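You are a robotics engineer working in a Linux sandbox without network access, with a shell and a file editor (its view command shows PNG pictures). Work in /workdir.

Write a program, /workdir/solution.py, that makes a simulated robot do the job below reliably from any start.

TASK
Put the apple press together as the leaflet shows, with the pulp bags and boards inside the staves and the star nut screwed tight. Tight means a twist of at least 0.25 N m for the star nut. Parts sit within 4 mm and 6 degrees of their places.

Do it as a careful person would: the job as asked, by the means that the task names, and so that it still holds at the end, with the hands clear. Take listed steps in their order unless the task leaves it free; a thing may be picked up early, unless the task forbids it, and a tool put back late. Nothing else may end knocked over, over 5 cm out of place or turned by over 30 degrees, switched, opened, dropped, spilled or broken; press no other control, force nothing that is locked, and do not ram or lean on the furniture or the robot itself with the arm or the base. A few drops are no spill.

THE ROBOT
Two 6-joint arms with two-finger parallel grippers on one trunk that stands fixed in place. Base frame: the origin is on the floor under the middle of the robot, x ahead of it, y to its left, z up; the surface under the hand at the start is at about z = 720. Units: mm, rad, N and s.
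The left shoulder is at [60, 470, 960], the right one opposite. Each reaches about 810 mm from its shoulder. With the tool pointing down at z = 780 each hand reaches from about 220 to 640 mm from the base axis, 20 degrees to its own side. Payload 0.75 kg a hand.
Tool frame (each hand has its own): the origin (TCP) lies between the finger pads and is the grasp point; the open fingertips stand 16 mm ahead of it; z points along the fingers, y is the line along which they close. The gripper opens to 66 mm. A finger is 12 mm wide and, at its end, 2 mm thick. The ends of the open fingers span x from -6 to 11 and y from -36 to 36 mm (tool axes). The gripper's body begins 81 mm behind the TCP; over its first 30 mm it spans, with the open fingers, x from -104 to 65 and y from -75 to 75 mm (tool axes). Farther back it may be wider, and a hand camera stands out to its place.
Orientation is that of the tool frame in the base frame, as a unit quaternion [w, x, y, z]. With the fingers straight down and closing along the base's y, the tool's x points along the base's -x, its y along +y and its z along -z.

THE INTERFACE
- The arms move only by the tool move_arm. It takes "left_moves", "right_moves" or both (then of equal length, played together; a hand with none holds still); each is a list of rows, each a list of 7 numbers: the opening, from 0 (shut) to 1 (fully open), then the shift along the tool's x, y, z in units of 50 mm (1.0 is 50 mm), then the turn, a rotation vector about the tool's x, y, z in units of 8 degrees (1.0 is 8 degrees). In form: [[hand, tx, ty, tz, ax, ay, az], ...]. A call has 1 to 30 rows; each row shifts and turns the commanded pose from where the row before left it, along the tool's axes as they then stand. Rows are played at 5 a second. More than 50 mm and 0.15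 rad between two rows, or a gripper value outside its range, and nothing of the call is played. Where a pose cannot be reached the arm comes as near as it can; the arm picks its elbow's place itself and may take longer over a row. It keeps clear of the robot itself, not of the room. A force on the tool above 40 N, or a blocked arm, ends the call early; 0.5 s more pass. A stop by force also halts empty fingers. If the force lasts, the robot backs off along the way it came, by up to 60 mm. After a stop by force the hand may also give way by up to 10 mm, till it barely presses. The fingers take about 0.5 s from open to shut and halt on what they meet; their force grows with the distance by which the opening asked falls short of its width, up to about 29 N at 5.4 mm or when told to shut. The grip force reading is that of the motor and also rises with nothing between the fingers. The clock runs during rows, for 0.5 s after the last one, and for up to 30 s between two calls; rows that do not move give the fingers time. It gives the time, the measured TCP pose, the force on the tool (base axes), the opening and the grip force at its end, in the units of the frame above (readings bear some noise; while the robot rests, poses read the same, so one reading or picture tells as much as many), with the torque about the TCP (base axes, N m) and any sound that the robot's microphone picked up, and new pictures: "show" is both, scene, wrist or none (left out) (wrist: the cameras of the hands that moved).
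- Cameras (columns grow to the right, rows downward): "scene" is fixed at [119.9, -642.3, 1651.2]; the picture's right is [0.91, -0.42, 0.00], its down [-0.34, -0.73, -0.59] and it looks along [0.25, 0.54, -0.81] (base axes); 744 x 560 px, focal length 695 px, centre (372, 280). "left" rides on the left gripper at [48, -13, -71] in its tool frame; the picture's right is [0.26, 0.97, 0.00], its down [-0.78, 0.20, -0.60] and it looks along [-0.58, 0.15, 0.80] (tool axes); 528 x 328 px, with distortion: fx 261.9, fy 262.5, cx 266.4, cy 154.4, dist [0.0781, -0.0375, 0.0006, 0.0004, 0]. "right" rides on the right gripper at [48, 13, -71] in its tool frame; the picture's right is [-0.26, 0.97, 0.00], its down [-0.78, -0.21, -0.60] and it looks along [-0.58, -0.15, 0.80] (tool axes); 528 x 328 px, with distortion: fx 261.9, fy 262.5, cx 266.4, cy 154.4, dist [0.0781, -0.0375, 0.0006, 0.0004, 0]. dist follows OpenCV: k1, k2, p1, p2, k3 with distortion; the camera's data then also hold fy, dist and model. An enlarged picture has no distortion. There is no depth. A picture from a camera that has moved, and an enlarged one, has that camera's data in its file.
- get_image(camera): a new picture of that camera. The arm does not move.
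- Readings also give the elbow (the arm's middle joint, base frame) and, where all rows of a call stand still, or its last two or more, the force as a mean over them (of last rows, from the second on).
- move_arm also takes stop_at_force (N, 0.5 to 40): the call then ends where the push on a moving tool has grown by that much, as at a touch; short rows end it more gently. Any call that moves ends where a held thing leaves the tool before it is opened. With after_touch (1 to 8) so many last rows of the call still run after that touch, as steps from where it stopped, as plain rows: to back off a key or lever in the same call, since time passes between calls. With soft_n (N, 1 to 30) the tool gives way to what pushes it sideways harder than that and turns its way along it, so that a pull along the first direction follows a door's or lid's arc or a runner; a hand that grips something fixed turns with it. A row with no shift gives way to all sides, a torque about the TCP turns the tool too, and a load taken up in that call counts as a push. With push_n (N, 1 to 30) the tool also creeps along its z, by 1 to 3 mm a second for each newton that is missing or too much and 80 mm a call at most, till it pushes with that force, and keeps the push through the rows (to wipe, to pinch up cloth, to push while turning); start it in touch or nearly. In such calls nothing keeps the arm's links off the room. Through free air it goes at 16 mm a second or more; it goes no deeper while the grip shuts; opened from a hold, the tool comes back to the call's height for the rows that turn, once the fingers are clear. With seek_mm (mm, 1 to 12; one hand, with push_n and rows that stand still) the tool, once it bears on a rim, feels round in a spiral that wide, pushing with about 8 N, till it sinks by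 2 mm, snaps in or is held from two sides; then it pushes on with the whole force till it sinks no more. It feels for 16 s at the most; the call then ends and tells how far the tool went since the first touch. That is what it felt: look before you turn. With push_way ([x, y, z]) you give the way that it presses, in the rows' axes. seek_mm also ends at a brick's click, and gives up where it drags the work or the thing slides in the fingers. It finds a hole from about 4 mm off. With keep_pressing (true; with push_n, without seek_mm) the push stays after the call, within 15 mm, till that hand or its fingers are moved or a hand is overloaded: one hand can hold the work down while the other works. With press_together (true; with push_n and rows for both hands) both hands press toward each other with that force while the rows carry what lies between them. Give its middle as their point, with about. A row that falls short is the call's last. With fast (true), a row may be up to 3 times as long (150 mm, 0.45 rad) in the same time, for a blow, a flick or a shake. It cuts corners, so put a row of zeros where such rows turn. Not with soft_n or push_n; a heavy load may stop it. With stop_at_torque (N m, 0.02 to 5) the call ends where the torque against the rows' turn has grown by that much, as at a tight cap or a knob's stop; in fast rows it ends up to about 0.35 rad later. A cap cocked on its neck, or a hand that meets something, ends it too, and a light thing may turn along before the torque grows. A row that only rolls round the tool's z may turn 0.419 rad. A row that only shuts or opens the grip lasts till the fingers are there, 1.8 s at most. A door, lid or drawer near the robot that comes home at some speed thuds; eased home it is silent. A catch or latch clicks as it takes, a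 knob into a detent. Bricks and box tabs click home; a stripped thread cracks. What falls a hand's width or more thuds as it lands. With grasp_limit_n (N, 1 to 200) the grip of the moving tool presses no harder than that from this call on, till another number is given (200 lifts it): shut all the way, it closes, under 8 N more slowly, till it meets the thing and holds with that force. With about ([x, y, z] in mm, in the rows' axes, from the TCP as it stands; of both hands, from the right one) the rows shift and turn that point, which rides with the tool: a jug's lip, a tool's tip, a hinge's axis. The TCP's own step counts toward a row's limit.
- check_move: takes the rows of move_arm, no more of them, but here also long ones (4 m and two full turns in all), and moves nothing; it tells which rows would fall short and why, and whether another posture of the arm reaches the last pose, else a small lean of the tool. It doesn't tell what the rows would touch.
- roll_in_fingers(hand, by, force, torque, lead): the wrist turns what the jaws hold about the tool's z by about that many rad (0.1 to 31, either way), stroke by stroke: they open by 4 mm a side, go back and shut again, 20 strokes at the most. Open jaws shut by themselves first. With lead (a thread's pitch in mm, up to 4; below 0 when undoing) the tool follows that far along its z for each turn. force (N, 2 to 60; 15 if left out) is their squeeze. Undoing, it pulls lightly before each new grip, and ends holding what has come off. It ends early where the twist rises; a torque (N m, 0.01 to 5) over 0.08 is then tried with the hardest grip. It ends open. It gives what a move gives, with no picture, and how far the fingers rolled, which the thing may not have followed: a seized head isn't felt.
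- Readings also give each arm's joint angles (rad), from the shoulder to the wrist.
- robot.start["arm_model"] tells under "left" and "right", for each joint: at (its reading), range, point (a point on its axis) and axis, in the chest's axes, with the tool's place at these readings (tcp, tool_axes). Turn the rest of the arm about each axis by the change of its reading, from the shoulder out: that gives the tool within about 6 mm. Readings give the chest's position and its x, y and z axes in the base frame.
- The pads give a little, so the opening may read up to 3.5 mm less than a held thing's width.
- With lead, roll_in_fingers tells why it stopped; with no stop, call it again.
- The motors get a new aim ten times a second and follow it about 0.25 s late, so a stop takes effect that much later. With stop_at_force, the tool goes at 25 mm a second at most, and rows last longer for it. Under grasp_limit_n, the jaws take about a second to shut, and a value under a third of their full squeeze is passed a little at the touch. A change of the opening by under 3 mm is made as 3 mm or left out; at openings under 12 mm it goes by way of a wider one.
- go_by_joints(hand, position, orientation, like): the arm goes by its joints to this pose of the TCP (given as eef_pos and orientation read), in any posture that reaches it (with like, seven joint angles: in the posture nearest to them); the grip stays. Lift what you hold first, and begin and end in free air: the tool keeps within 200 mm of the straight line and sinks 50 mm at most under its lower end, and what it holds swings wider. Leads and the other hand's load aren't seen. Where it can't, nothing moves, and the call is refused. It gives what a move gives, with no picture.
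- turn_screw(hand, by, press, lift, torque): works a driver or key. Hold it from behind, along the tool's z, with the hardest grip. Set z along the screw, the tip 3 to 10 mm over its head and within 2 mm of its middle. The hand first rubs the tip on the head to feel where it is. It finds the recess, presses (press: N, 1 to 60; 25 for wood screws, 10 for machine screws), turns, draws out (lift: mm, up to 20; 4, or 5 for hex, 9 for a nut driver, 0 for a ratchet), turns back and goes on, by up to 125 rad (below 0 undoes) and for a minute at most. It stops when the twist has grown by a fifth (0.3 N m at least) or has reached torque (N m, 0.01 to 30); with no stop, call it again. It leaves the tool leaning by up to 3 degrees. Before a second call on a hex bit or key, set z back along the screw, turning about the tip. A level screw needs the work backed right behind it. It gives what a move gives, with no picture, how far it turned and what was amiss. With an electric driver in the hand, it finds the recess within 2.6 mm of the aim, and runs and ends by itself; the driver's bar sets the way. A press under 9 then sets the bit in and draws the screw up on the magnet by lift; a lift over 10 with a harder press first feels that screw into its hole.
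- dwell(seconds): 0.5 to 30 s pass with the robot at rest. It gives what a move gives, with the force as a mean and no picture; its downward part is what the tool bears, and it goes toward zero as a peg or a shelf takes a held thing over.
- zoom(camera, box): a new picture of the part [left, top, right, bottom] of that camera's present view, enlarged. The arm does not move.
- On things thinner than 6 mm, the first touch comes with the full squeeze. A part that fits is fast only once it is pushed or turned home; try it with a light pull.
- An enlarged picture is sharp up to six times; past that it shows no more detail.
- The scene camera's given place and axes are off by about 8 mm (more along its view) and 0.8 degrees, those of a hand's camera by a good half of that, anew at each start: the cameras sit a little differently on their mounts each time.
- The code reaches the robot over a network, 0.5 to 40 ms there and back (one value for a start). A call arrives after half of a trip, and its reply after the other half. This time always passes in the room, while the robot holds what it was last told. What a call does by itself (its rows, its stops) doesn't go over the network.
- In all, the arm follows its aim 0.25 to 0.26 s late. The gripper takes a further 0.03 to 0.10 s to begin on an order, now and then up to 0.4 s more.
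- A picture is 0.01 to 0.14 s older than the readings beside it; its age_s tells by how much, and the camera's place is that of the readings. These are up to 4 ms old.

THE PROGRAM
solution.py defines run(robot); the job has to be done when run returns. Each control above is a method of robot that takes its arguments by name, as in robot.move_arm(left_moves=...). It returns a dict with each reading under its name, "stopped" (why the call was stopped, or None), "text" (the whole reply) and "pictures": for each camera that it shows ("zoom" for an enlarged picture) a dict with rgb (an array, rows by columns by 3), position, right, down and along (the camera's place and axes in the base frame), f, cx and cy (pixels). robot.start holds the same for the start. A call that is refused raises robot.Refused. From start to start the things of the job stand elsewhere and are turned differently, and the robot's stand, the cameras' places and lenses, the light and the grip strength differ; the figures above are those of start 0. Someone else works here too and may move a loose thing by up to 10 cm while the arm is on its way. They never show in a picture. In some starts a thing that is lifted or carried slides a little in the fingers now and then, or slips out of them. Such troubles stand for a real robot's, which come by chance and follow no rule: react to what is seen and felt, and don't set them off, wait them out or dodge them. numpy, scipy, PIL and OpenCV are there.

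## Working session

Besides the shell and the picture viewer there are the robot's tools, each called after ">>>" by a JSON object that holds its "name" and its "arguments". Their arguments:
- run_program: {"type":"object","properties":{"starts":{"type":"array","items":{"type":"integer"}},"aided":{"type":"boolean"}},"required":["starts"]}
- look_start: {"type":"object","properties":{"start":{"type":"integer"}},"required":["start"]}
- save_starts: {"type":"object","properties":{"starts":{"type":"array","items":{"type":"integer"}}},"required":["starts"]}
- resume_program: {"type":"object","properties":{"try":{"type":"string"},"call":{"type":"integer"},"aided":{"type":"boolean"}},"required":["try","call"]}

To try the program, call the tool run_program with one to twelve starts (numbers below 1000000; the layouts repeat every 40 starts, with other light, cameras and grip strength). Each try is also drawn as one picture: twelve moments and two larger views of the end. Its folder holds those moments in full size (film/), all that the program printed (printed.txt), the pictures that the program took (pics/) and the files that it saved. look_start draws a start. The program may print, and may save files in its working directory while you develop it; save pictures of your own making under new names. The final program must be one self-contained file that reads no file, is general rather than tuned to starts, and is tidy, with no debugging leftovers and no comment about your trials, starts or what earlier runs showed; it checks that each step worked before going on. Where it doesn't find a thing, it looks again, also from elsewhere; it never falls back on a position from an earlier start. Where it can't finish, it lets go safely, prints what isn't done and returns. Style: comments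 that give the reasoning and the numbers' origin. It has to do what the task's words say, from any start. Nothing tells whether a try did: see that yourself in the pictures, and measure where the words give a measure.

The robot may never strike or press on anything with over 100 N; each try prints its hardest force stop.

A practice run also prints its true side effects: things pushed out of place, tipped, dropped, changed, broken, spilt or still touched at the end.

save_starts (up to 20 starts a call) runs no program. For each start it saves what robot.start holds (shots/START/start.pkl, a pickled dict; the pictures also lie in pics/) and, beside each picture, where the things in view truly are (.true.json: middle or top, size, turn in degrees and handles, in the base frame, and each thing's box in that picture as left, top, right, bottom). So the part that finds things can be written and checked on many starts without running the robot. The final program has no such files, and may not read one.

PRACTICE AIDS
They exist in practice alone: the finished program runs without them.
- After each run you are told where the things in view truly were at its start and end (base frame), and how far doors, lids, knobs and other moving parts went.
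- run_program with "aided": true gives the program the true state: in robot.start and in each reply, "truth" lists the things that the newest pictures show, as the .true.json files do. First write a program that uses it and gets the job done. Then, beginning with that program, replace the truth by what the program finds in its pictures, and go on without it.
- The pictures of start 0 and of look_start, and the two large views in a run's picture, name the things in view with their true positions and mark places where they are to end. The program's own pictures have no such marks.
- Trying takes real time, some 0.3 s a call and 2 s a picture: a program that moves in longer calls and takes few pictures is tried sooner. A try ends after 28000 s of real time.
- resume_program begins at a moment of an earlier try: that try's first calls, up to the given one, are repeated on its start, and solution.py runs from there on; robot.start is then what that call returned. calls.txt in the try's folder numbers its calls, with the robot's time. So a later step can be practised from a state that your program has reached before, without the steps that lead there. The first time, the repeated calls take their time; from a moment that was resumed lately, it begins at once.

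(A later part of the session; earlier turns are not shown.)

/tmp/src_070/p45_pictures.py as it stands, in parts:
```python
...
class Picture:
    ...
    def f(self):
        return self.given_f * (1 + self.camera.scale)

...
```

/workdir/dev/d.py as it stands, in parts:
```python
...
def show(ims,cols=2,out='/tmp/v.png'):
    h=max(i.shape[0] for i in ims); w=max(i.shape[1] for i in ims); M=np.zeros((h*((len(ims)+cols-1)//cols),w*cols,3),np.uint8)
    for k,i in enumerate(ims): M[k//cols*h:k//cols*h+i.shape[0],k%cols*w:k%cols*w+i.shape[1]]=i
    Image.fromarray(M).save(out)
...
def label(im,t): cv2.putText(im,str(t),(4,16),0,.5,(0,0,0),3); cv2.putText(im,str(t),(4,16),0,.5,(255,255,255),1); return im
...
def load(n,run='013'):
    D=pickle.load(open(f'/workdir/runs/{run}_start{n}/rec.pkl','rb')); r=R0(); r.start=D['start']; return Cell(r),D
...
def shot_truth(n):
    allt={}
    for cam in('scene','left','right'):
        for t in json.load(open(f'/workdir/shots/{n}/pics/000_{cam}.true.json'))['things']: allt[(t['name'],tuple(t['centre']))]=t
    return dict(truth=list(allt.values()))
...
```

```bash
cd /workdir; sed -n 1,85p src/p60_cell.py; cat src/p45_pictures.py
```

```text
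# ------------------------------------------------------------ the work cell

class Stuck(Exception):
    """A step could not be done; the text says which."""


TABLE_TOP = Solid(box(-400, 1400, -1200, 1200, TABLE - 100, TABLE))
STAND = Solid(box(-400, 163, -620, 620, 0, 835))            # what the arms are bolted to
# Till the things are found, all the room that they and the leaflet could fill is kept out of.
UNEXPLORED = [Solid(box(200, 1400, -800, 800, TABLE, TABLE + SPINDLE_TOP + 15)),
              Solid(box(580, 1400, -500, 500, TABLE, TABLE + 330))]
# Loose things may be moved unseen, and there is clutter.  None of it is higher than this.
HEADROOM = TABLE + 110
HOME = np.array([0.0, -0.65, 2.1, 0.0, 1.45, 0.0])           # drawn in over the stand, out of the other arm's way


def reachable(q, margin=0.0):
    return ((q > Q_LOW + margin) & (q < Q_HIGH - margin)).all(-1)


def effort(q0, q1):
    """About the seconds that a move between two postures takes."""
    return (np.abs(q1 - q0) * [2.5, 2.5, 2.0, 1.3, 1.3, 1.3]).max(-1)


class Cell:
    """The robot and what it believes to be around it: looking, and moving without touching anything."""

    def __init__(self, robot):
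        self.robot, self.belief, self.arms = robot, Belief(), []
        self.arms += [Arm(robot, self.belief, name, self.arms) for name in ("left", "right")]
        self.scene = Camera(self.belief, "scene", robot.start["pictures"]["scene"])
        self.cameras = [self.scene] + [arm.camera for arm in self.arms]
        self.things, self.unexplored = [], UNEXPLORED
        self.random = np.random.default_rng(0)

    def other(self, arm):
        return self.arms[arm is self.arms[0]]

    def add(self, kind, T, doubt):
        self.things.append(Thing(self.belief, kind, T, doubt))
        return self.things[-1]

    def all_of(self, kind):
        return [t for t in self.things if t.kind is kind]

    # Moving.

    def obstacles(self, arm, but=()):
        """All that this arm and its load must not touch; with no arm, all that is not the robot's or in its hands."""
        pairs = [(s, np.eye(4)) for s in [TABLE_TOP, STAND] + self.unexplored]
        pairs += [s for thing in self.things if thing not in but and thing.holder is None for s in thing.solids()]
        return Placed(pairs + (self.other(arm).with_load(self.other(arm).q) if arm else []))

    def route(self, arm, q0, q1, margin=18.0):
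        """Postures that lead from q0 to q1 by straight, free legs: the quickest of some detours, or None."""
        obstacles = self.obstacles(arm)
        ends = [Placed(arm.with_load(q)) for q in (q0, q1)]
        gaps = [end.gap(obstacles, margin) for end in ends]

        def free(a, b):
            n = int(effort(a, b) / 0.07) + 1
            for k in sorted(range(1, n + 1), key=lambda k: -(k & -k)):       # coarse to fine
                q = a + (b - a) * k / n
                solids = Placed(arm.with_load(q))
                # Where an end lies low, or closer to something than the margin, the way may too, near that end.
                height = min(end.low[:, 2].min() - 8 + 0.7 * np.linalg.norm((solids.low - end.low)[0, :2])
                             for end in ends)
                need = min([margin] + [g - 1.5 + 25 * effort(q, end) for g, end in zip(gaps, (q0, q1))])
                if solids.low[:, 2].min() < min(height, HEADROOM) or solids.gap(obstacles, margin) < need:
                    return False
            return True

        def exits(q):
            """The hand raised, or drawn back along its fingers."""
            T = arm.tool_at(q)
            out = arm.joints_for(np.array([S for h in (50, 110) for S in (shift(z=h) @ T, T @ shift(z=-h))]))
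            return [e for e in out if reachable(e) and effort(e, q) < 1.5] + [q + h * lift for h in (0.1, 0.25, 0.5)]

        def toll(way):
            """A load is carried low, so that it would not fall far."""
            height = arm.tool_at(np.array(way))[:, 2, 3].max() if arm.load else 0
            return sum(effort(a, b) + 0.5 for a, b in zip(way, way[1:])) + height / 60


# ---------------------------------------------------------------- pictures

BINS = 8        # directions of edges that are told apart
# Each material's range of log(red / green), log(blue / green) and log(brightness), in sun and shade, once the
# camera's colour cast is taken off so that the table's first two come to TABLE_TINT.
COLOURS = {"red": ((0.8, 9), (-9, 9), (0, 9)),
           "oak": ((0.28, 0.68), (-2.2, -0.42), (0, 9)),
           "beech": ((0.19, 0.5), (-1.2, -0.26), (3.6, 9)),
           "walnut": ((0.28, 0.7), (-0.9, -0.18), (0, 4.55)),
           "cream": ((0.03, 0.18), (-0.75, -0.12), (3.8, 9)),
           "grey": ((-0.05, 0.12), (-0.2, 0.05), (3.3, 9)),
           "black": ((-0.12, 0.2), (-0.25, 0.18), (0, 4.45)),
           "white": ((-0.06, 0.12), (-0.16, 0.06), (4.8, 9)),
           "blue": ((-0.4, -0.03), (-0.12, 0.3), (3.7, 9))}
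TABLE_TINT = np.array([-0.13, 0.07])
GRAIN = np.float32(1 / 160)     # what is worked out for every pixel is kept in one byte, in steps of this


def packed(values):
    return cv2.convertScaleAbs(values.reshape(len(values), -1), alpha=1 / float(GRAIN)).reshape(values.shape)


class Picture:
    """An enlarged (and so undistorted) picture.  While `frozen` is None its camera has not moved since."""

    def __init__(self, camera, data, robot_solids):
        self.camera, self.rgb = camera, data["rgb"]
        self.given_f = data["f"]
        self.centre = np.array([data["cx"], data["cy"]], float) - 0.5     # pixel centres are whole numbers here
        self.size = np.array(self.rgb.shape[1::-1])
        self.robot_solids = robot_solids
        self.frozen = None
        self.maps = {}
        # The square root evens out the grain and the contrast between light and shade.
        self.image = cv2.GaussianBlur(np.sqrt(self.rgb.astype(np.float32) + 6), (0, 0), 0.8)
        if camera.cast is None:
            tints = self.tints(np.zeros(2))
            table = self.fitting(tints, "blue") > 0.9
            if table.mean() > 0.08:
                camera.cast = np.median(tints[:2, table], 1) - TABLE_TINT

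    @property
    def T(self):
        return self.camera.T if self.frozen is None else self.frozen

    @property
    def f(self):
        return self.given_f * (1 + self.camera.scale)

    def freeze(self):
        self.frozen = self.T
        return self

    def pixels(self, points):
        """Where points (in the camera's axes) show."""
        return points[..., :2] / np.maximum(points[..., 2:], 1.0) * self.f + self.centre

    def shows(self, points, border=3):
        uv = self.pixels(points)
        return (points[..., 2] > 20) & ((uv > border) & (uv < self.size - 1 - border)).all(-1)

    def edges_at(self, uv, bins, blur):
        """How clearly (0 to about 1) an edge across each of these directions runs within `blur` px of each place."""
        if 0 not in self.maps:
            self.maps[0] = packed(oriented_edges(self.image))
        if blur not in self.maps:
            self.maps[blur] = np.array([packed(cv2.GaussianBlur(m * GRAIN, (0, 0), blur) * (blur * 1.6))
                                        for m in self.maps[0]])
        return self.maps[blur][(bins, *self.whole(uv))] * GRAIN

    def tints(self, cast):
        r, g, b = np.moveaxis(2 * np.log(self.image), 2, 0)
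        return np.array([r - g - cast[0], b - g - cast[1], (r + g + b) / 3], np.float32)

    @staticmethod
    def fitting(tints, colour):
        fits = 1
        for value, (low, high), soft in zip(tints, COLOURS[colour], (0.05, 0.08, 0.3)):
            fits = fits * np.clip(np.minimum(value - low, high - value) / soft + 0.7, 0, 1)
        return fits

    def colour_at(self, uv, colour, over=1):
        """How well (0 to 1) these places, each taken over a square of so many px, fit a material."""
        if colour not in self.maps:
            cast = (0, 0) if self.camera.cast is None else self.camera.cast
            self.maps[colour] = packed(self.fitting(self.tints(cast), colour))
        return (self.maps[colour] if over == 1 else cv2.blur(self.maps[colour], (over, over)))[self.whole(uv)] * GRAIN

    def colour_of(self, points, colour):
        """The same for points in the base axes."""
        return self.colour_at(self.pixels(apply(inv(self.T), points)), colour)

    def whole(self, uv):
        """Row and column of the pixels nearest to these places."""
        return tuple(np.clip(uv[..., i] + 0.5, 0, self.size[i] - 1).astype(np.int32) for i in (1, 0))

    def edges_across(self, uv, normals, reach):
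        """The four strongest edges within `reach` px along each normal: how far along, and how clear."""
        steps = np.arange(-reach - 1, reach + 1.01, 0.5)
        profile = 0
        for aside in (-1.5, 0, 1.5):
            at = ((uv + aside * normals[:, ::-1] * [-1, 1])[:, None] + steps[:, None] * normals[:, None])
            profile = profile + cv2.remap(self.image, at.astype(np.float32), None, cv2.INTER_LINEAR,
                                          borderMode=cv2.BORDER_REPLICATE)
        slope = np.linalg.norm(profile[:, 4:] - profile[:, :-4], axis=2) / 3
        before, at, after = slope[:, :-2], slope[:, 1:-1], slope[:, 2:]
        peaks = at * ((at > before) & (at >= after))
        places = steps[3:-3] + 0.25 * (after - before) / np.maximum(2 * at - after - before, 1e-6) * (peaks > 0)
        best = np.argsort(-peaks, 1)[:, :4]
        strength = np.take_along_axis(peaks, best, 1) ** 2
        return np.take_along_axis(places, best, 1), strength / (strength + 0.5)


def oriented_edges(image):
    """Thinned edges of a picture, sorted by the direction of their normal."""
    gx, gy = (cv2.Sobel(image, cv2.CV_32F, *d) / 4 for d in ((1, 0), (0, 1)))
    xx, yy, xy = (cv2.GaussianBlur(p.sum(2), (0, 0), 0.7) for p in (gx * gx, gy * gy, gx * gy))
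    energy = cv2.magnitude(xx - yy, 2 * xy)
    double = cv2.phase(xx - yy, 2 * xy)
    ridge = np.clip(2.2 * (energy / (cv2.GaussianBlur(energy, (0, 0), 2.0) + 1e-4) - 1), 0, 1)
    clarity = ridge * energy / (energy + 0.25)
    return np.array([clarity * np.maximum(np.cos(double - 2 * math.pi * k / BINS), 0) ** 3 for k in range(BINS)],
                    np.float32)


def direction_bins(normals):
    return np.round(np.arctan2(normals[..., 1], normals[..., 0]) * BINS / math.pi).astype(int) % BINS


class Outline:
    """The edges of a mesh at pose T that a picture should show, and how they move with the mesh."""

    def __init__(self, picture, mesh, T, others):
        view = inv(picture.T)
        C = view @ T
        index, self.outer = mesh.edges_from(inv(C)[:3, 3])
        points = apply(C, mesh.points[index])
        seen = picture.shows(points)
        seen[seen] = ~hidden(points[seen], [(mesh, C)] + [(body, view @ at) for body, at in others])
        index, self.outer = index[seen], self.outer[seen]
        points = apply(C, mesh.rounded(index, self.outer, inv(C)[:3, 3]))
        self.uv = picture.pixels(points)
        self.within = picture.pixels(points - 2.5 * mesh.outward[index] @ C[:3, :3].T)
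        along = (picture.pixels(points + 0.1 * mesh.tangents[index] @ C[:3, :3].T) - self.uv) * 10
        length = np.linalg.norm(along, axis=1) + 1e-9
        self.normals = along[:, ::-1] * [-1, 1] / length[:, None]
        # Points closer than 4 px tell the same.
        self.weights = np.minimum(1, length * mesh.lengths[index] / 4) * np.where(self.outer, 1.0, mesh.relief)
        slope = np.concatenate([np.broadcast_to(np.eye(2), (len(index), 2, 2)),
                                -(points[:, :2] / points[:, 2:])[..., None]], 2)
        slope = slope * (picture.f / points[:, 2])[:, None, None] @ C[:3, :3]
        # Pixels for each of: the mesh's shift and turn in its own axes, and the focal length's error.
        self.motion = np.concatenate([slope, np.cross(mesh.points[index][:, None], slope),
                                      (self.uv - picture.centre)[..., None]], 2)
        self.across = np.einsum("ni,nij->nj", self.normals, self.motion)


FROZEN_DOUBT = spread(1.0, 0.2)     # of a camera that has moved on since


class Fit:
    """A thing's pose fitted to the edges in some pictures.  Nothing is believed until accept()."""

    def __init__(self, thing, pictures, others, seed=0):
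        self.thing, self.pictures, self.others = thing, pictures, others
        self.mesh, self.start, belief = thing.kind.mesh, thing.T, thing.belief
        back = adjoint(inv(self.start))
        n = 7 * len(pictures)
        # Seven quantities for each picture: the thing's error as seen from that camera, and the lens's.
        vague = np.r_[spread(thing.kind.vague, thing.kind.vague / 2), 1e-4]
        self.A, self.noise = np.zeros((n, len(belief.P))), np.diag(np.tile(vague ** 2, len(pictures)))
        for k, picture in enumerate(pictures):
            rows = slice(7 * k, 7 * k + 6)
            self.A[rows] = back @ thing.twist()
            if picture.frozen is None:
                self.A[rows] -= back @ picture.camera.twist()
                self.A[7 * k + 6, picture.camera.block.stop - 1] = 1
            else:
                B = adjoint(inv(self.start) @ picture.T)
                self.noise[rows, rows] += B @ np.diag(FROZEN_DOUBT ** 2) @ B.T
        self.prior = self.A @ belief.P @ self.A.T + self.noise
        self.root = np.linalg.cholesky(self.prior + 1e-12 * np.eye(n))
        self.random = np.random.default_rng(seed)
        self.score = self.amount = self.colour = self.surprise = 0.0
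        self.delta, self.H, self.b = np.zeros(n), np.zeros((n, n)), np.zeros(n)
        self.search()

    def outlines(self, delta):
        """Each picture's outline of the thing, were its errors these."""
        out = []
        for picture, d in zip(self.pictures, delta.reshape(-1, 7)):
            outline = Outline(picture, self.mesh, moved(self.start, d), self.others + picture.robot_solids)
            outline.uv = outline.uv + outline.motion[..., 6] * d[6]
            out.append(outline)
        return out

    def search(self):
        """Try many poses that the belief allows on blurred edges, then refine the few best."""
        outlines = self.outlines(self.delta)
        if sum(o.weights.sum() for o in outlines) < 8:
            return
        swing = max(np.sqrt(np.square(o.across @ self.root[7 * k:7 * k + 7]).sum(1).mean())
                    for k, o in enumerate(outlines) if len(o.uv))
        starts = [np.zeros(len(self.delta))]
        if swing > 1.5:
            starts = self.likely_poses(outlines, swing)
        best = max((self.refine(self.root @ z) for z in starts), key=lambda r: r[0])
        _, self.delta, self.H, self.b, self.score, self.colour, self.amount = best
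        self.surprise = np.linalg.norm(np.linalg.solve(self.root, self.delta))

    def likely_poses(self, outlines, swing):
        blur = 2 if swing < 7 else 4 if swing < 20 else 7
        slopes = np.concatenate([o.across @ self.root[7 * k:7 * k + 7] for k, o in enumerate(outlines)])
        strength, axes = np.linalg.eigh(slopes.T @ slopes / len(slopes))
        strength, axes = np.sqrt(strength[strength > 0.1]), axes[:, strength > 0.1]     # px for one deviation

        def merit(w, blur):
            total = 0
            for k, (picture, o) in enumerate(zip(self.pictures, outlines)):
                some = slice(None, None, len(o.uv) // 160 + 1)
                motion = (o.motion[some] @ self.root[7 * k:7 * k + 7] @ axes).astype(np.float32)
                shifts = np.swapaxes(motion @ w.T.astype(np.float32), 1, 2)
                uv, within = (a[some, None].astype(np.float32) + shifts for a in (o.uv, o.within))
                found = (picture.edges_at(uv, direction_bins(o.normals[some])[:, None], blur)
                         + 0.3 * picture.colour_at(within, self.thing.kind.colour))
                total = total + o.weights[some] @ found * some.step
            return total / sum(o.weights.sum() for o in outlines) - 0.004 * np.square(w).sum(1)

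        def distinct(w, value, count, px):
            kept = []
            for i in np.argsort(-value)[:300]:
                if len(kept) < count and all(np.linalg.norm((w[i] - k) * strength) > px for k in kept):
                    kept.append(w[i])
            return np.array(kept)

        w = self.random.normal(size=(3000, len(strength))) * np.linspace(0, 2.5, 3000)[:, None] ** 0.5
        w = distinct(w, merit(w, blur), 8, 1.5 * blur)
        for step, blur in ((1.0 * blur, blur), (0.6 * blur, blur), (0.6 * blur, min(blur, 4)), (1.5, 2), (0.8, 2)):
            tries = w[:, None] + self.random.normal(size=(len(w), 60, w.shape[1])) * np.minimum(
                step / strength / 1.5, 0.7) * np.linspace(0, 1.5, 60)[:, None]
            value = merit(tries.reshape(-1, w.shape[1]), blur).reshape(len(w), 60)
            w, value = tries[np.arange(len(w)), value.argmax(1)], value.max(1)
        good = value > value.max() - 0.1
        return list(distinct(w[good], value[good], 3, 2.5) @ axes.T)

    def refine(self, delta):
        """Pull the outline onto the nearest edges, with a narrowing sense of what is near."""
        n = len(delta)
        for widths in ((3.0, 2.4, 2.0, 1.6), (1.6, 1.2, 1.0, 0.9, 0.9)):
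            outlines, base = self.outlines(delta), delta
            found = [p.edges_across(o.uv, o.normals, math.ceil(2.5 * widths[0])) if len(o.uv) else None
                     for p, o in zip(self.pictures, outlines)]
            for width in widths:
                H, b, matched = np.zeros((n, n)), np.zeros(n), 0.0
                for k, (o, edges) in enumerate(zip(outlines, found)):
                    if edges is not None:
                        rows = slice(7 * k, 7 * k + 7)
                        miss = edges[0] - (o.across @ (delta - base)[rows])[:, None]
                        chance = edges[1] * np.exp(-0.5 * (miss / (1.3 * width)) ** 2)
                        total = chance.sum(1) + 1e-9
                        weight = o.weights * total / (total + 0.15)
                        matched += weight.sum()
                        # Neighbouring points err alike, so each counts as a fifth.
                        weighted = o.across.T * (0.2 * weight / width ** 2)
                        H[rows, rows] = weighted @ o.across
                        b[rows] = weighted @ ((chance * miss).sum(1) / total + o.across @ delta[rows])
                delta = self.prior @ np.linalg.solve(np.eye(n) + H @ self.prior, b)
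        amount = sum(o.weights.sum() for o in outlines)
        score = matched / max(amount, 8)
        colour = sum(o.weights @ p.colour_at(o.within, self.thing.kind.colour)
                     for p, o in zip(self.pictures, outlines)) / max(amount, 8)
        unlikely = np.square(np.linalg.solve(self.root, delta)).sum()
        return score + 0.4 * colour - 0.003 * unlikely, delta, H, b, score, colour, amount

    @cached_property
    def likeness(self):
        """How surely (0 to 1) this is the thing: it has its colour, and clear edges in every direction.

        Wood grain or a board's rim can stand in for the edges of one direction, so the weaker ones count.
        """
        support, amounts = [0.0], [6.0]
        for p, o in zip(self.pictures, self.outlines(self.delta)):
            bins = direction_bins(o.normals)
            clear = np.minimum(p.edges_at(o.uv, bins, 1) / 0.6, 1)
            for k in range(BINS):
                amounts.append(o.weights[bins == k].sum() + 1e-9)
                support.append(o.weights[bins == k] @ clear[bins == k] / amounts[-1])
        order = np.argsort(support)
        share = np.diff(np.minimum(np.cumsum(np.array(amounts)[order]) / sum(amounts), 0.55), prepend=0) / 0.55
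        return share @ np.array(support)[order] * min(1.0, 0.4 + 1.5 * self.colour) - 0.001 * self.surprise ** 2

    @property
    def T(self):
        """The pose that accept() would lead to."""
        P = self.thing.belief.P
        gain = P[self.thing.block] @ self.A.T @ np.linalg.inv(np.eye(len(self.b)) + self.H @ self.prior)
        return moved(self.start, gain @ self.b)

    def accept(self):
        self.thing.belief.learn(self.A, self.noise, self.H, self.b)
```

```bash
cd /workdir; cat src/p50_arm.py; cat dev/d.py; ls runs | tail -40; for s in 30 33 34 37 39; do echo == $s; cat runs/070_start$s/printed.txt; ls runs/070_start$s/pics | wc -l; done
```

```text
# -------------------------------------------------------------------- arms

COUNT = 2 * math.pi / 4096      # the joints' readings come in these steps
# How far the links may truly stand from the readings: for good (rad), by their weight (rad per N m),
# changing as the arm moves (rad), and all together (mm).  These make up the "some millimetres and
# 2 to 6 degrees" of the robot's description.
OFFSET_DOUBT = np.radians([1.2, 1.0, 1.0, 3.0, 2.2, 3.0])
SAG_DOUBT = np.radians([0, 0.03, 0.04, 0.35, 0.25, 0])
PLAY_DOUBT = np.array([0.7, 0.8, 0.9, 1.5, 1.5, 1.5]) * 1e-3
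BASE_DOUBT = np.array([3.5, 3.5, 3.0])
# How far a joint stops short of its command (rad), measured by moving each way in free air: friction,
# the friction that comes with the load (per N m), and the give under the load (per N m).
FRICTION = np.array([2.0, 4.0, 8.0, 4.0, 4.0, 2.0]) * 1e-3
LOAD_FRICTION = np.array([0, 1.25, 0, 0, 0, 0]) * 1e-3
DROOP = np.array([0, 2.5, 1.8, 9.0, 9.0, 0]) * 1e-3
ROW_MM, ROW_RAD = 50.0, rad(8)      # the units of a row


class Interrupted(Exception):
    """A move of this arm was ended early by the robot."""

    def __init__(self, arm, why):
        super().__init__(why)
        self.arm = arm


def read_joints(reply, name):
    return np.round(np.delete(reply[name + "_joint angles"], 2) / COUNT) * COUNT


def eased(length):
    """Fractions of a way of `length` full rows, one for each row, starting and ending slowly."""
    n = 1
    while True:
        k = np.arange(n)
        steps = np.minimum(1, np.minimum((k + 1) / 2.5, (n - k) / 3.5))
        if steps.sum() >= length:
            return np.cumsum(steps) / steps.sum()
        n += 1


class Arm:
    """One arm: where it truly is, and how to bring it to a true pose in spite of its soft joints."""

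    def __init__(self, robot, belief, name, both):
        self.robot, self.belief, self.name, self.both = robot, belief, name, both
        self.sign = 1 if name == "right" else -1
        self.errors = np.zeros(27)          # offset, sag, play and rounding of each joint; shift of the whole arm
        self.doubt = np.r_[OFFSET_DOUBT, SAG_DOUBT, PLAY_DOUBT, [0.3 * COUNT] * 6, BASE_DOUBT]
        self.block = belief.join(self, self.doubt)
        self.reading = self.aim = self.goal = read_joints(robot.start, name)
        self.command = forward(self.sign, self.aim)
        self.width, self.opening = robot.start[name + "_width"], FULL_OPENING
        self.reply, self.cached = robot.start, None
        self.load, self.gripped = None, 0.0     # what it holds, and the opening read on taking that
        self.way = np.zeros(6)              # -1 to 1: which way each joint last went
        self.trim = np.zeros((2, 6))        # what the lag was lately seen to be beyond the above, each way
        self.camera = Camera(belief, name, robot.start["pictures"][name], self)

    # Where it is.

    def correct(self, d):
        self.errors = self.errors + d
        self.cached = None

    def bend(self, q):
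        """True joint angles less their readings, near the posture q."""
        offset, sag, play = self.errors[:18].reshape(3, 6)
        return offset + sag * weight_torques(self.sign, q) + play

    def frames_at(self, q):
        return [shift(*self.errors[24:]) @ F for F in link_frames(self.sign, q)]

    def tool_at(self, q):
        return shift(*self.errors[24:]) @ forward(self.sign, q)

    def joints_for(self, T):
        return inverse(self.sign, shift(*-self.errors[24:]) @ T)

    def state(self):
        if self.cached is None:
            q = self.reading + self.bend(self.reading) + self.errors[18:24]
            self.cached = q, self.tool_at(q)
        return self.cached

    @property
    def q(self):
        return self.state()[0]

    @property
    def tool(self):
        return self.state()[1]

    T = tool        # as the carrier of a thing

    def twist(self):
        """How the tool's motion about the base origin depends on the errors."""
        J = joint_twists(self.sign, self.q)
        A = np.zeros((6, len(self.belief.P)))
        A[:, self.block] = np.hstack([J, J * weight_torques(self.sign, self.reading), J, J, np.eye(6, 3)])
        return A

    def arrive(self, reading):
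        """Take new joint readings; what was learnt of play and rounding fades with the way gone."""
        travel = np.abs(reading - self.reading)
        keep = np.r_[np.ones(12), np.exp(-(travel + 0.1 * travel.sum()) / 0.5), [travel.sum() < 1e-9] * 6, 1, 1, 1]
        self.belief.fade(self.block, keep, self.doubt)
        self.errors = self.errors * keep
        self.reading, self.cached = reading, None

    def solids(self, q=None, opening=None):
        return arm_solids(self.frames_at(self.q if q is None else q), self.width if opening is None else opening)

    def with_load(self, q):
        """The solids of the arm in the posture q, and of what it holds."""
        return self.solids(q) + (self.load.solids(self.tool_at(q) @ self.load.local) if self.load else [])

    # How it is moved.

    def lag(self, q, way):
        load = weight_torques(self.sign, q)
        usual = way * (FRICTION + LOAD_FRICTION * np.abs(load)) - DROOP * load
        return usual + self.trim[0] * (1 - way) / 2 + self.trim[1] * (1 + way) / 2

    def take(self, reply):
        """Both arms are read from each reply, as one that is left at rest creeps by some millimetres."""
        self.reply = reply
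        for arm in self.both:
            arm.width = reply[arm.name + "_width"]
            arm.arrive(read_joints(reply, arm.name))

    def anchor(self):
        """Rows count from the commanded pose, which no reading tells; go_by_joints sets it outright."""
        self.way = np.zeros(6)
        self.trim -= self.trim.mean(0)      # what both ways share is the command's drift, which ends here
        self.aim = self.reading + self.lag(self.reading, self.way)
        T = self.command = forward(self.sign, self.aim)
        x, y, z, w = Rotation.from_matrix(T[:3, :3]).as_quat().tolist()
        self.take(self.robot.go_by_joints(hand=self.name, position=T[:3, 3].tolist(), orientation=[w, x, y, z],
                                          like=np.insert(self.aim, 2, 0).tolist()))
        self.goal = self.reading

    def rows_to(self, aim):
        """Rows that take the command to these joint angles.  They count to three decimals only."""
        mm, deg = apart(self.command, forward(self.sign, aim))
        if mm > 48 or deg > 8.3:
            return self.rows_to((self.aim + aim) / 2) + self.rows_to(aim)
        step = inv(self.command) @ forward(self.sign, aim)
        row = np.round(np.r_[step[:3, 3] / ROW_MM, rotvec(step) / ROW_RAD], 3)
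        self.aim, self.command = aim, moved(self.command, row * np.repeat([ROW_MM, ROW_RAD], 3))
        return [[self.opening / FULL_OPENING] + row.tolist()]

    def rows_through(self, path):
        """Rows for true joint angles, one set a row; each command leads by the joint's expected lag."""
        rows = []
        for q in path:
            goal = q - self.bend(q)
            self.way = np.clip(self.way + (goal - self.goal) / 1e-3, -1, 1)
            self.goal = goal
            rows += self.rows_to(goal + self.lag(goal, self.way))
        return rows

    def send(self, rows, **options):
        for k in range(0, len(rows), 30):
            self.take(self.robot.move_arm(**{self.name + "_moves": rows[k:k + 30]}, **options))
            if self.reply["stopped"]:
                why = self.reply["stopped"]
                self.anchor()
                raise Interrupted(self, why)

    def follow(self, path, gain=0.5, **options):
        """Go through true joint angles.  That share (`gain`) of the lag left over is allowed for from then on."""
        gone = np.ptp([self.goal + self.bend(self.goal)] + list(path), axis=0) > 4e-3
        self.send(self.rows_through(path), **options)
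        miss = np.clip(self.goal - self.reading, -0.012, 0.012) * gone
        for side, way in zip(self.trim, (-1, 1)):
            side += gain * miss * np.where(self.way * way > 0, 1, 0.3)

    def leg(self, q0, q1, speed=1.0):
        """Joint angles, a row apart, straight from q0 to q1."""
        frames = forward(self.sign, np.linspace(q0, q1, 7))
        steps = np.array([apart(a, b) for a, b in zip(frames, frames[1:])]).max(0) * 6
        length = max(steps[0] / 44, steps[1] / 7.8, np.abs(q1 - q0).max() / 0.16)
        return list(q0 + eased(length / speed)[:, None] * (q1 - q0))

    def through(self, postures):
        return [q for a, b in zip(postures, postures[1:]) for q in self.leg(a, b, 0.8 if self.load else 1.0)]

    def line(self, A, B, speed=1.0):
        """Joint angles, a row apart, that take the tool straight from pose A to pose B."""
        mm, deg = apart(A, B)
        d = difference(B, A)
        return list(self.joints_for(np.array([nudged(A, d * s) for s in eased(max(mm / 44, deg / 7.8) / speed)])))

    def glide(self, *poses, speed=0.5, **options):
        """Take the tool straight through these poses."""
        poses = [self.tool_at(self.goal + self.bend(self.goal))] + list(poses)
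        self.follow([q for A, B in zip(poses, poses[1:]) for q in self.line(A, B, speed)], **options)

    def home_in(self, T, onward):
        """Come to pose T once more, every joint from the side that leads on to the pose `onward`.

        A joint that turns back stands still for a while and then slips, so all first draw back together.
        """
        q = self.joints_for(T)
        ahead = self.joints_for(onward) - q
        back = np.where(ahead < 0, 1, -1) * np.maximum(np.abs(ahead) * 8 / apart(T, onward)[0], 5e-3)
        self.follow([q + share * back for share in (1, 1, 0.55, 0.2, 0, 0)])

    def nudge(self, *shifts, **options):
        """Shift the command by each of these from where it is now (base axes).  In touch, its lead is a push."""
        T = forward(self.sign, self.aim)
        self.send([row for s in shifts for row in self.rows_to(inverse(self.sign, pose(s) @ T))], **options)
        self.goal = self.reading

    @property
    def lead(self):
        """How far (mm) the command lies below the one that would hold the tool where it is in free air."""
        free = self.reading + self.lag(self.reading, self.way)
        return forward(self.sign, free)[2, 3] - forward(self.sign, self.aim)[2, 3]

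    def set_opening(self, mm):
        self.opening = min(mm, FULL_OPENING)
        self.send(self.rows_to(self.aim))

    def pinch(self, width):
        """Shut the fingers.  Returns whether they hold something that wide (they give, so it reads a little less)."""
        self.opening = 0
        self.send(self.rows_to(self.aim) * 3)
        return -5 < self.width - width < 3

    @property
    def torque(self):
        """N m about the vertical against a clockwise turn of the tool, with the joints' friction."""
        return self.reply[self.name + "_wrist_torque"][2]

    @property
    def dropped(self):
        return self.load is not None and self.width < self.gripped - 5
import glob,pickle,time,sys
for f in sorted(glob.glob('/workdir/src/p*.py')): exec(compile(open(f).read(),f,'exec'))
from PIL import Image
np.set_printoptions(precision=2,suppress=True,linewidth=200)
def show(ims,cols=2,out='/tmp/v.png'):
    h=max(i.shape[0] for i in ims); w=max(i.shape[1] for i in ims); M=np.zeros((h*((len(ims)+cols-1)//cols),w*cols,3),np.uint8)
    for k,i in enumerate(ims): M[k//cols*h:k//cols*h+i.shape[0],k%cols*w:k%cols*w+i.shape[1]]=i
    Image.fromarray(M).save(out)
def draw(p,items,scale=1,col=(0,255,0),im=None,occl=True):
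    if im is None: im=cv2.resize(p.rgb,None,fx=scale,fy=scale,interpolation=cv2.INTER_AREA if scale<1 else cv2.INTER_CUBIC)
    for k,(m,T) in enumerate(items):
        for u in Outline(p,m,T,(items[:k]+items[k+1:]+p.robot_solids) if occl else []).uv:
            cv2.circle(im,tuple(int(round(x*16)) for x in (u+.5)*scale-.5),10,col,-1,cv2.LINE_AA,4)
    return im
def label(im,t): cv2.putText(im,str(t),(4,16),0,.5,(0,0,0),3); cv2.putText(im,str(t),(4,16),0,.5,(255,255,255),1); return im
class R0: pass
def load(n,run='013'):
    D=pickle.load(open(f'/workdir/runs/{run}_start{n}/rec.pkl','rb')); r=R0(); r.start=D['start']; return Cell(r),D
def goto(c,d):
    for a,q,w in zip(c.arms,d['q'],d['w']): a.arrive(q); a.width=w
    return Picture(dict(scene=c.scene,left=c.arms[0].camera,right=c.arms[1].camera)[d['cam']],d['data'],c.robot_solids())
def truepan(D): tp=[t for t in D['truth'] if 'pan' in t['name']][0]; return shift(*tp['centre'][:2],720)@turn(Z,rad(tp['yaw']))@shift(0,11)
STARTS=[0,1,2,4,6,7,13,15,17]
def truerack(D):
    S=[t for t in D['truth'] if 'stave' in t['name']]; c=np.array([t['centre'][:2] for t in S]); return shift(*(c.min(0)+c.max(0))/2,729)@turn(Z,rad(S[0]['yaw']+90))
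def calibrated(n):
    c,D=load(n); P=truepan(D); K=truerack(D)
    pan=c.add(PAN,P,spread((.4,.4,.3),(.03,.03,.4))); rack=c.add(RACK,K,spread((1,1,.3),(.03,.03,.5)))
    for it in range(2):
        pics=[]
        for d in D['rec']:
            p=goto(c,d); p.tag=d['tag']
            for th in (pan,rack)[:it+1]:
                f=c.fit(th,[p])
                if f.score>0.4 and f.amount>40: f.accept()
            pics.append(p.freeze())
        if it==0:
            for o in c.arms+[a.camera for a in c.arms]+[c.scene]: c.belief.restart(o.block,np.diag(o.doubt**2))
            pan.put(P,spread((.4,.4,.3),(.03,.03,.4)))
    for p in pics: p.maps={}
    return c,D,pics
import json
def shot_truth(n):
    allt={}
    for cam in('scene','left','right'):
        for t in json.load(open(f'/workdir/shots/{n}/pics/000_{cam}.true.json'))['things']: allt[(t['name'],tuple(t['centre']))]=t
    return dict(truth=list(allt.values()))
def blank(n):
    r=R0(); r.start=pickle.load(open(f'/workdir/shots/{n}/start.pkl','rb')); c=Cell(r); c.unexplored=[]; return c
def closeups():
    A=pickle.load(open('/workdir/runs/009_start0/cal.pkl','rb')); r=R0(); r.start=A['start']; c=Cell(r); P=shift(453,-40,720)@turn(Z,rad(-90)); out={}
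    def go(d):
        for a in c.arms: a.arrive(read_joints(d['read'],a.name)); a.width=d['read'][a.name+'_width']
        return Picture(c.arms[d['side']=='right'].camera,d['pic'],c.robot_solids())
    pan=c.add(PAN,P,spread((.4,.4,.3),(.03,.03,.4)))
    for it in range(2):
        for d in A['D']:
            if d['what']=='pan':
                f=c.fit(pan,[go(d)])
                if f.score>.4: f.accept()
        if it==0:
            for o in c.arms+[a.camera for a in c.arms]: c.belief.restart(o.block,np.diag(o.doubt**2))
    for d in A['D']: out.setdefault(d['what'],[]).append(go(d).freeze())
    return c,out
def loadck(path):
    exec(open('/workdir/dev/harness.py').read().split('def overlay')[0],globals())
    global ROB
    ROB=R0(); return restore(path)
def centre(t): return t.middle
def loadjob(p):
    c=loadck('/workdir/runs/'+p); c.__class__=Job
    if c.bare.shape!=TILES.shape[:2]: c.bare=np.pad(c.bare,[(2,4),(0,0)]); c.map_under([t for t in c.things if t.kind in GRASPS and t.kind is not STAVE])
    if p<'066':
        m=c.all_of(MAT)[0]; T=c.square_patch()[1]
        if np.linalg.norm((T-m.T)[:2,3])>20: m.local=T
    return c
def planview(c,extra=[],out='/tmp/v.png',ret=False):
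    im=np.full((640,1300,3),255,np.uint8); px=lambda p:np.int32(np.c_[620-p[:,1],800-p[:,0]])
    for t in TILES[c.bare>0]: u=px(t[None])[0]; im[max(u[1]-5,0):u[1]+5,u[0]-5:u[0]+5]=(200,215,255)
    for pairs,col in [(t.solids(),(0,0,0)) for t in c.things]+extra:
        for s,T in pairs: cv2.polylines(im,[cv2.convexHull(px(apply(T,s.corners)))],True,col,1)
    if ret: return im
    Image.fromarray(im).save(out)
058_start7
059_start7
060_start6
061_start7
062_start7
063_start15
064_start6
065_start15
066_start0
066_start1
066_start12
066_start14
066_start15
066_start18
066_start3
066_start5
066_start6
066_start7
067_start18
068_start14
069_start20
069_start21
069_start22
069_start23
069_start24
069_start25
069_start26
069_start27
069_start28
069_start29
070_start30
070_start31
070_start32
070_start33
070_start34
070_start35
070_start36
070_start37
070_start38
070_start39
== 30
Making sure again: stopped in row 8 (right hand): the held thing left the tool; the commanded pose is now the measured one
A bag has slipped out of the fingers.
Making sure again: a bag is not where it was
Stopped: a bag was lost
Not done: put in 1 x bag, put in 2 x board, put in 12 x stave, put in 1 x hoop, put in 1 x block, put in 1 x washer, put in 1 x nut, screw the nut tight
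348
== 33
Stopped: not found: nut
Not done: put in 2 x bag, put in 2 x board, put in 12 x stave, put in 1 x hoop, put in 1 x block, put in 1 x washer, put in 1 x nut, screw the nut tight
164
== 34
Making sure again: stopped in row 1 (right hand): the held thing left the tool; the commanded pose is now the measured one
Making sure again: a bag is not where it was
A bag has slipped out of the fingers.
Stopped: a bag was lost
Not done: put in 2 x bag, put in 2 x board, put in 12 x stave, put in 1 x hoop, put in 1 x block, put in 1 x washer, put in 1 x nut, screw the nut tight
178
== 37
Step done: bag
Making sure again: a board is not where it was
Step done: board
Step done: stave
Step done: hoop
Step done: block
Step done: washer
Making sure again: stopped in row 6 (right hand): the held thing left the tool; the commanded pose is now the measured one
A nut has slipped out of the fingers.
Making sure again: a nut is not where it was
Making sure again: a nut is not where it was
Making sure again: a nut is not where it was
Stopped: a nut was lost
Not done: put in 1 x nut, screw the nut tight
1402
== 39
Stopped: the leaflet was not found
Not done: put in 2 x bag, put in 2 x board, put in 12 x stave, put in 1 x hoop, put in 1 x block, put in 1 x washer, put in 1 x nut, screw the nut tight
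42
```

```bash
cd /workdir; ls runs/070_start39/pics | tail -12; cat runs/070_start39/calls.txt | tail -20 | cut -c1-200; cat runs/070_start39/pics/052_zoom.json; ls runs/070_start39; python - <<'E'
exec(open('/workdir/dev/d.py').read())
fs=sorted(glob.glob('/workdir/runs/070_start39/pics/*_zoom.png'))[-6:]
show([label(np.array(Image.open(f).convert('RGB').resize((528,328))),f[-12:]) for f in fs],3)
E
```

```text
039_zoom.json
039_zoom.png
041_zoom.json
041_zoom.png
044_zoom.json
044_zoom.png
048_zoom.json
048_zoom.png
052_zoom.json
052_zoom.png
056_zoom.json
056_zoom.png
28 52.6 s move_arm
29 52.6 s zoom
30 56.3 s move_arm
31 56.3 s zoom
32 60.4 s move_arm
33 61.2 s zoom
34 64.2 s move_arm
35 64.2 s zoom
36 67.0 s move_arm
37 69.8 s move_arm
38 69.8 s zoom
39 72.6 s move_arm
40 77.8 s move_arm
41 77.9 s zoom
42 80.2 s move_arm
43 88.0 s move_arm
44 88.1 s zoom
45 91.0 s move_arm
46 98.6 s move_arm
47 99.4 s move_arm
{"position": [338.9, 273.4, 1089.8], "right": [0.3421, 0.8893, -0.3036], "down": [0.4867, 0.1087, 0.8667], "along": [0.8038, -0.4443, -0.3957], "f": 269.2, "cx": 266.8, "cy": 155.0, "age_s": 0.016}calls.txt
film
film.png
pics
printed.txt
solution.py
```

View /tmp/v.png

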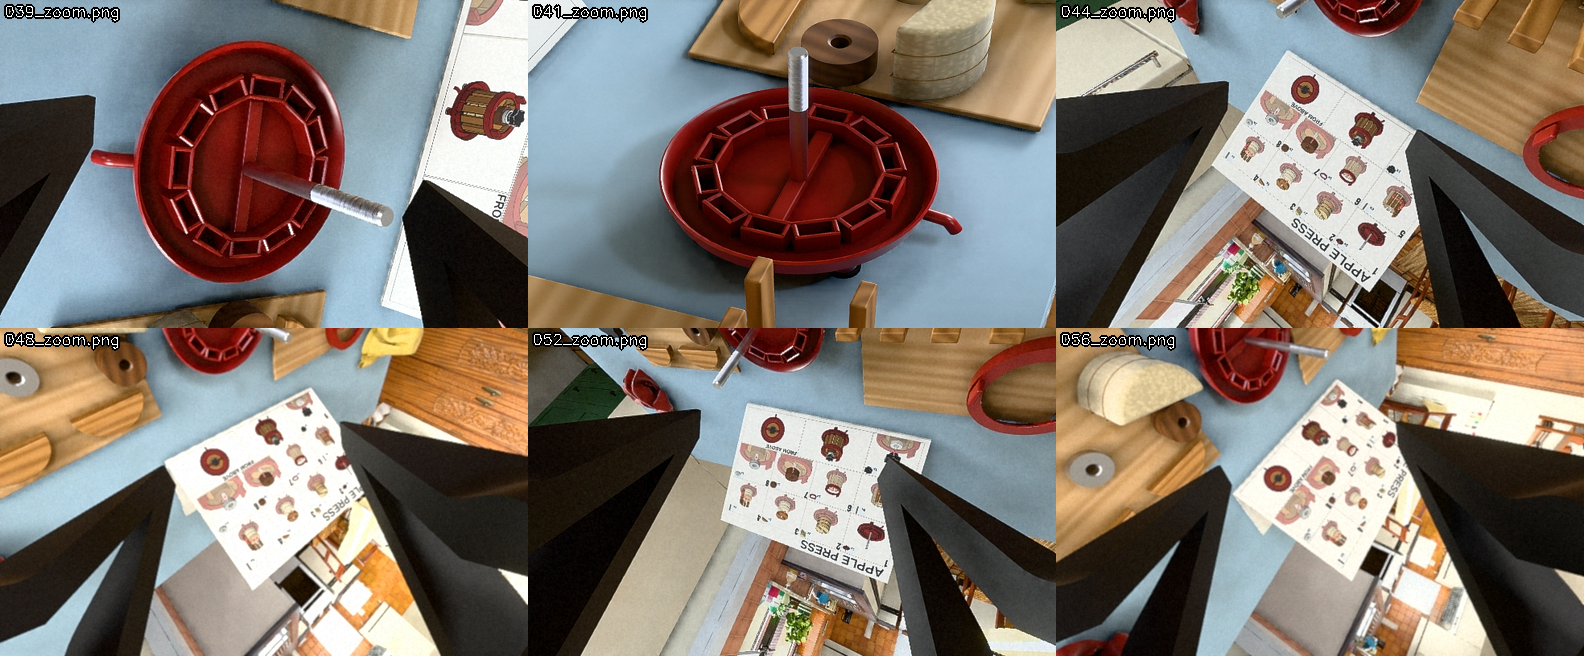

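```bash
cd /workdir; ls shots | sort -n | tr '\n' ' '; python - <<'E'
exec(open('/workdir/dev/d.py').read())
import os
for n in sorted(map(int,os.listdir('/workdir/shots'))):
    D=shot_truth(n)['truth']; 
    p=[t for t in D if 'pan' in t['name']]; l=[t for t in D if 'leaf' in t['name']]
    print(n,[t['centre'] for t in p],[(t['centre'],t['size'],t['yaw']) for t in l])
E
```

```text
0 1 2 3 4 5 6 7 8 9 10 11 12 13 14 15 16 17 18 19 0 [[442.0, -40.0, 810.0]] []
1 [[526.0, 7.0, 810.0]] []
2 [[430.0, 71.0, 810.0]] []
3 [[463.0, 28.0, 810.0]] []
4 [[432.0, -140.0, 810.0]] []
5 [[316.0, -97.0, 810.0]] []
6 [[535.0, 58.0, 810.0]] []
7 [[475.0, 73.0, 810.0]] []
8 [[430.0, -51.0, 810.0]] []
9 [[447.0, 114.0, 810.0]] []
10 [[423.0, -38.0, 810.0]] []
11 [[381.0, -191.0, 810.0]] []
12 [[479.0, -162.0, 810.0]] []
13 [[347.0, -142.0, 810.0]] []
14 [[462.0, 2.0, 810.0]] []
15 [[376.0, -32.0, 810.0]] []
16 [[422.0, -31.0, 810.0]] []
17 [[376.0, 80.0, 810.0]] []
18 [[535.0, -36.0, 810.0]] []
19 [[463.0, -92.0, 810.0]] []
```

```bash
cd /workdir; for d in runs/066_start* runs/069_start*; do echo $d $(grep -h "candidates leaflet" $d/log.txt | cut -c1-130) '||' $(grep -h -E "^ +[0-9]+ +[0-9]+ (pan|leaflet) " $d/log.txt | cut -c12-80); done; python - <<'E'
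exec(open('/workdir/dev/d.py').read())
# leaflet of start 39 from uncalibrated camera data: its lower corners on the table
import json
for f,px in (('044',[(1285-1056,52),(1415-1056,130)]),('052',[(747-528,404-328),(930-528,438-328)]),('048',[(168,462-328),(338,398-328)])):
    J=json.load(open(f'/workdir/runs/070_start39/pics/{f}_zoom.json')); im=Image.open(f'/workdir/runs/070_start39/pics/{f}_zoom.png'); s=im.size[0]/528
    out=[]
    for u,v in px:
        d=np.array(J['along'])+(u*s-J['cx'])/J['f']*np.array(J['right'])+(v*s-J['cy'])/J['f']*np.array(J['down']); p=np.array(J['position']); out.append(p+d*(720-p[2])/d[2])
    print(f,im.size,out,np.linalg.norm(out[0]-out[1]))
E
```

```text
runs/066_start0 38 68 candidates leaflet 0.64 (736,-128) l0 | 0.40 (734,-238) l0 | 0.33 (908,-157) l0 | 0.33 (903,-2) l0 || pan [449.82 -41.08 822.04] z 720.04 lean 0.03 yaw -89.96 leaflet [ 735.91 -128.02 848.87] z 720.36 lean 0.01 yaw 0.40
runs/066_start1 38 74 candidates leaflet 0.44 (856,60) l0 | 0.42 (965,75) l0 | 0.34 (818,-57) l0 | 0.23 (983,-58) l0 || pan [533.56 1.32 822.04] z 720.04 lean 0.03 yaw -87.00 leaflet [855.59 59.66 848.21] z 719.71 lean 0.01 yaw 5.39
runs/066_start12 39 81 candidates leaflet 0.60 (798,-149) l0 | 0.32 (961,-143) l0 | 0.19 (841,-253) l0 | 0.09 (796,-207) l0 || pan [ 489.4 -160.53 822. ] z 720.00 lean 0.01 yaw -88.74 leaflet [ 797.85 -148.81 848.93] z 720.43 lean 0.01 yaw 3.81
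runs/066_start14 36 68 candidates leaflet 0.75 (759,-29) l0 | 0.38 (831,-27) l0 | 0.28 (835,-102) l0 | 0.21 (735,77) l0 || pan [453.16 5.84 822.03] z 720.03 lean 0.02 yaw 81.30 leaflet [758.75 -29.28 849.21] z 720.72 lean 0.06 yaw 14.00
runs/066_start15 38 72 candidates leaflet 0.52 (707,-115) l0 | 0.27 (864,-158) l0 | 0.16 (733,99) l0 | 0.11 (829,51) l0 || pan [389.91 -33.02 822.06] z 720.06 lean 0.05 yaw -94.66 leaflet [ 706.6 -114.58 848.95] z 720.45 lean 0.07 yaw -7.49
runs/066_start18 34 72 candidates leaflet 0.66 (848,-65) l0 | 0.28 (710,-60) l0 | 0.18 (892,7) l0 | 0.14 (930,216) l0 || pan [544.89 -34.37 822.05] z 720.05 lean 0.02 yaw -85.37 leaflet [848.42 -64.67 849.18] z 720.67 lean 0.08 yaw -0.69
runs/066_start3 36 74 candidates leaflet 0.56 (721,72) l0 | 0.28 (918,100) l0 | 0.26 (922,-275) l0 | 0.14 (812,68) l0 || pan [477.7 22.13 822.05] z 720.05 lean 0.03 yaw -94.16 leaflet [720.6 72.35 849.39] z 720.87 lean 0.08 yaw 0.52
runs/066_start5 39 74 candidates leaflet 0.63 (645,-148) l0 | 0.10 (710,5) l0 | 0.09 (788,35) l0 | 0.09 (616,-313) l0 || pan [324. -97.17 822.05] z 720.05 lean 0.03 yaw -88.71 leaflet [ 644.98 -148.33 848.75] z 720.25 lean 0.07 yaw 4.05
runs/066_start6 38 78 candidates leaflet 0.69 (903,49) l0 | 0.31 (910,-56) l0 | 0.27 (768,33) l0 | 0.21 (919,256) l0 || pan [522.6 63.79 822. ] z 720.00 lean 0.03 yaw 109.19 leaflet [902.71 48.86 849.08] z 720.55 lean 0.07 yaw 4.24
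runs/066_start7 38 71 candidates leaflet 0.43 (872,50) l0 | 0.28 (865,-51) l0 | 0.19 (822,-16) l0 | 0.17 (762,256) l0 || pan [487.47 70.21 822.03] z 720.03 lean 0.02 yaw -85.32 leaflet [871.99 50.32 848.14] z 719.66 lean 0.02 yaw 16.03
runs/069_start20 39 71 candidates leaflet 0.34 (700,55) l0 | 0.27 (841,-119) l0 | 0.24 (850,23) l0 | 0.16 (837,226) l0 || pan [381.39 -1.99 822.04] z 720.04 lean 0.07 yaw -85.36 leaflet [700.07 55.04 848.82] z 720.29 lean 0.02 yaw -15.09
runs/069_start21 40 82 candidates leaflet 0.26 (712,-189) l0 | 0.19 (869,-148) l0 | 0.17 (731,32) l0 | 0.13 (859,131) l0 43 92 candidates leaflet 0.36 (728,-162) l0 | 0.20 (866,-150) l0 | 0.19 (715,50) l0 | 0.13 (864,-13) l0 || pan [394.24 -34.81 822.04] z 720.04 lean 0.03 yaw -85.96 leaflet [ 728.35 -161.86 848.47] z 719.96 lean 0.07 yaw 2.76
runs/069_start22 39 74 candidates leaflet 0.58 (678,-13) l0 | 0.25 (689,298) l0 | 0.24 (529,-37) l0 | 0.07 (660,-216) l0 || pan [354.12 66.63 822.05] z 720.05 lean 0.10 yaw -90.45 leaflet [678.47 -13.23 848.77] z 720.28 lean 0.02 yaw -1.80
runs/069_start23 39 71 candidates leaflet 0.73 (764,-79) l0 | 0.22 (857,-204) l0 | 0.20 (622,-79) l0 | 0.12 (776,34) l0 || pan [ 424.49 -103.51 822.06] z 720.06 lean 0.03 yaw -97.43 leaflet [764.49 -79.03 849.41] z 720.90 lean 0.05 yaw 6.14
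runs/069_start24 39 71 candidates leaflet 0.55 (729,-64) l0 | 0.40 (899,-55) l0 | 0.24 (883,78) l0 | 0.24 (726,41) l0 || pan [427.46 -39.61 822.02] z 720.02 lean 0.08 yaw -100.94 leaflet [729.07 -63.98 848.98] z 720.48 lean 0.05 yaw 5.13
runs/069_start25 39 74 candidates leaflet 0.61 (724,-93) l0 | 0.19 (583,-100) l0 | 0.08 (835,-94) l0 | 0.08 (867,-251) l0 || pan [ 404.49 -107.91 822.04] z 720.04 lean 0.04 yaw 92.35 leaflet [724.25 -93.49 849.01] z 720.49 lean 0.05 yaw 9.67
runs/069_start26 41 80 candidates leaflet 0.49 (728,133) l0 | 0.23 (882,148) l0 | 0.17 (768,200) l0 | 0.08 (706,-179) l0 || pan [402.84 113.76 822.05] z 720.05 lean 0.03 yaw 78.24 leaflet [727.78 133.13 849.19] z 720.67 lean 0.10 yaw -0.07
runs/069_start27 39 78 candidates leaflet 0.62 (716,-46) l0 | 0.17 (756,-255) l0 | 0.13 (808,181) l0 | 0.13 (824,-33) l0 || pan [371.72 -82.81 822.02] z 720.02 lean 0.01 yaw -8.59 leaflet [715.55 -46.33 849.07] z 720.53 lean 0.08 yaw 10.79
runs/069_start28 39 72 candidates leaflet 0.56 (849,71) l0 | 0.39 (877,70) l0 | 0.15 (956,222) l0 | 0.12 (889,-28) l0 || pan [478.15 18.01 822. ] z 720.00 lean 0.01 yaw 99.04 leaflet [848.91 71.27 849.13] z 720.58 lean 0.05 yaw -11.72
runs/069_start29 39 78 candidates leaflet 0.69 (823,-130) l0 | 0.25 (904,-213) l0 | 0.20 (826,-208) l0 | 0.17 (962,-139) l0 || pan [ 557.99 -110.47 822.02] z 720.02 lean 0.01 yaw -88.72 leaflet [ 823.26 -130.04 849.06] z 720.53 lean 0.07 yaw -0.54
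044 (528, 328) [array([ 723.26, -137.19,  720.  ]), array([798.15, 160.18, 720.  ])] 306.64974802184
052 (528, 328) [array([ 711.24, -119.95,  720.  ]), array([816.06, 264.95, 720.  ])] 398.9200052529228
048 (528, 328) [array([ 741.95, -176.29,  720.  ]), array([840.83, 308.81, 720.  ])] 495.07585507755584
```

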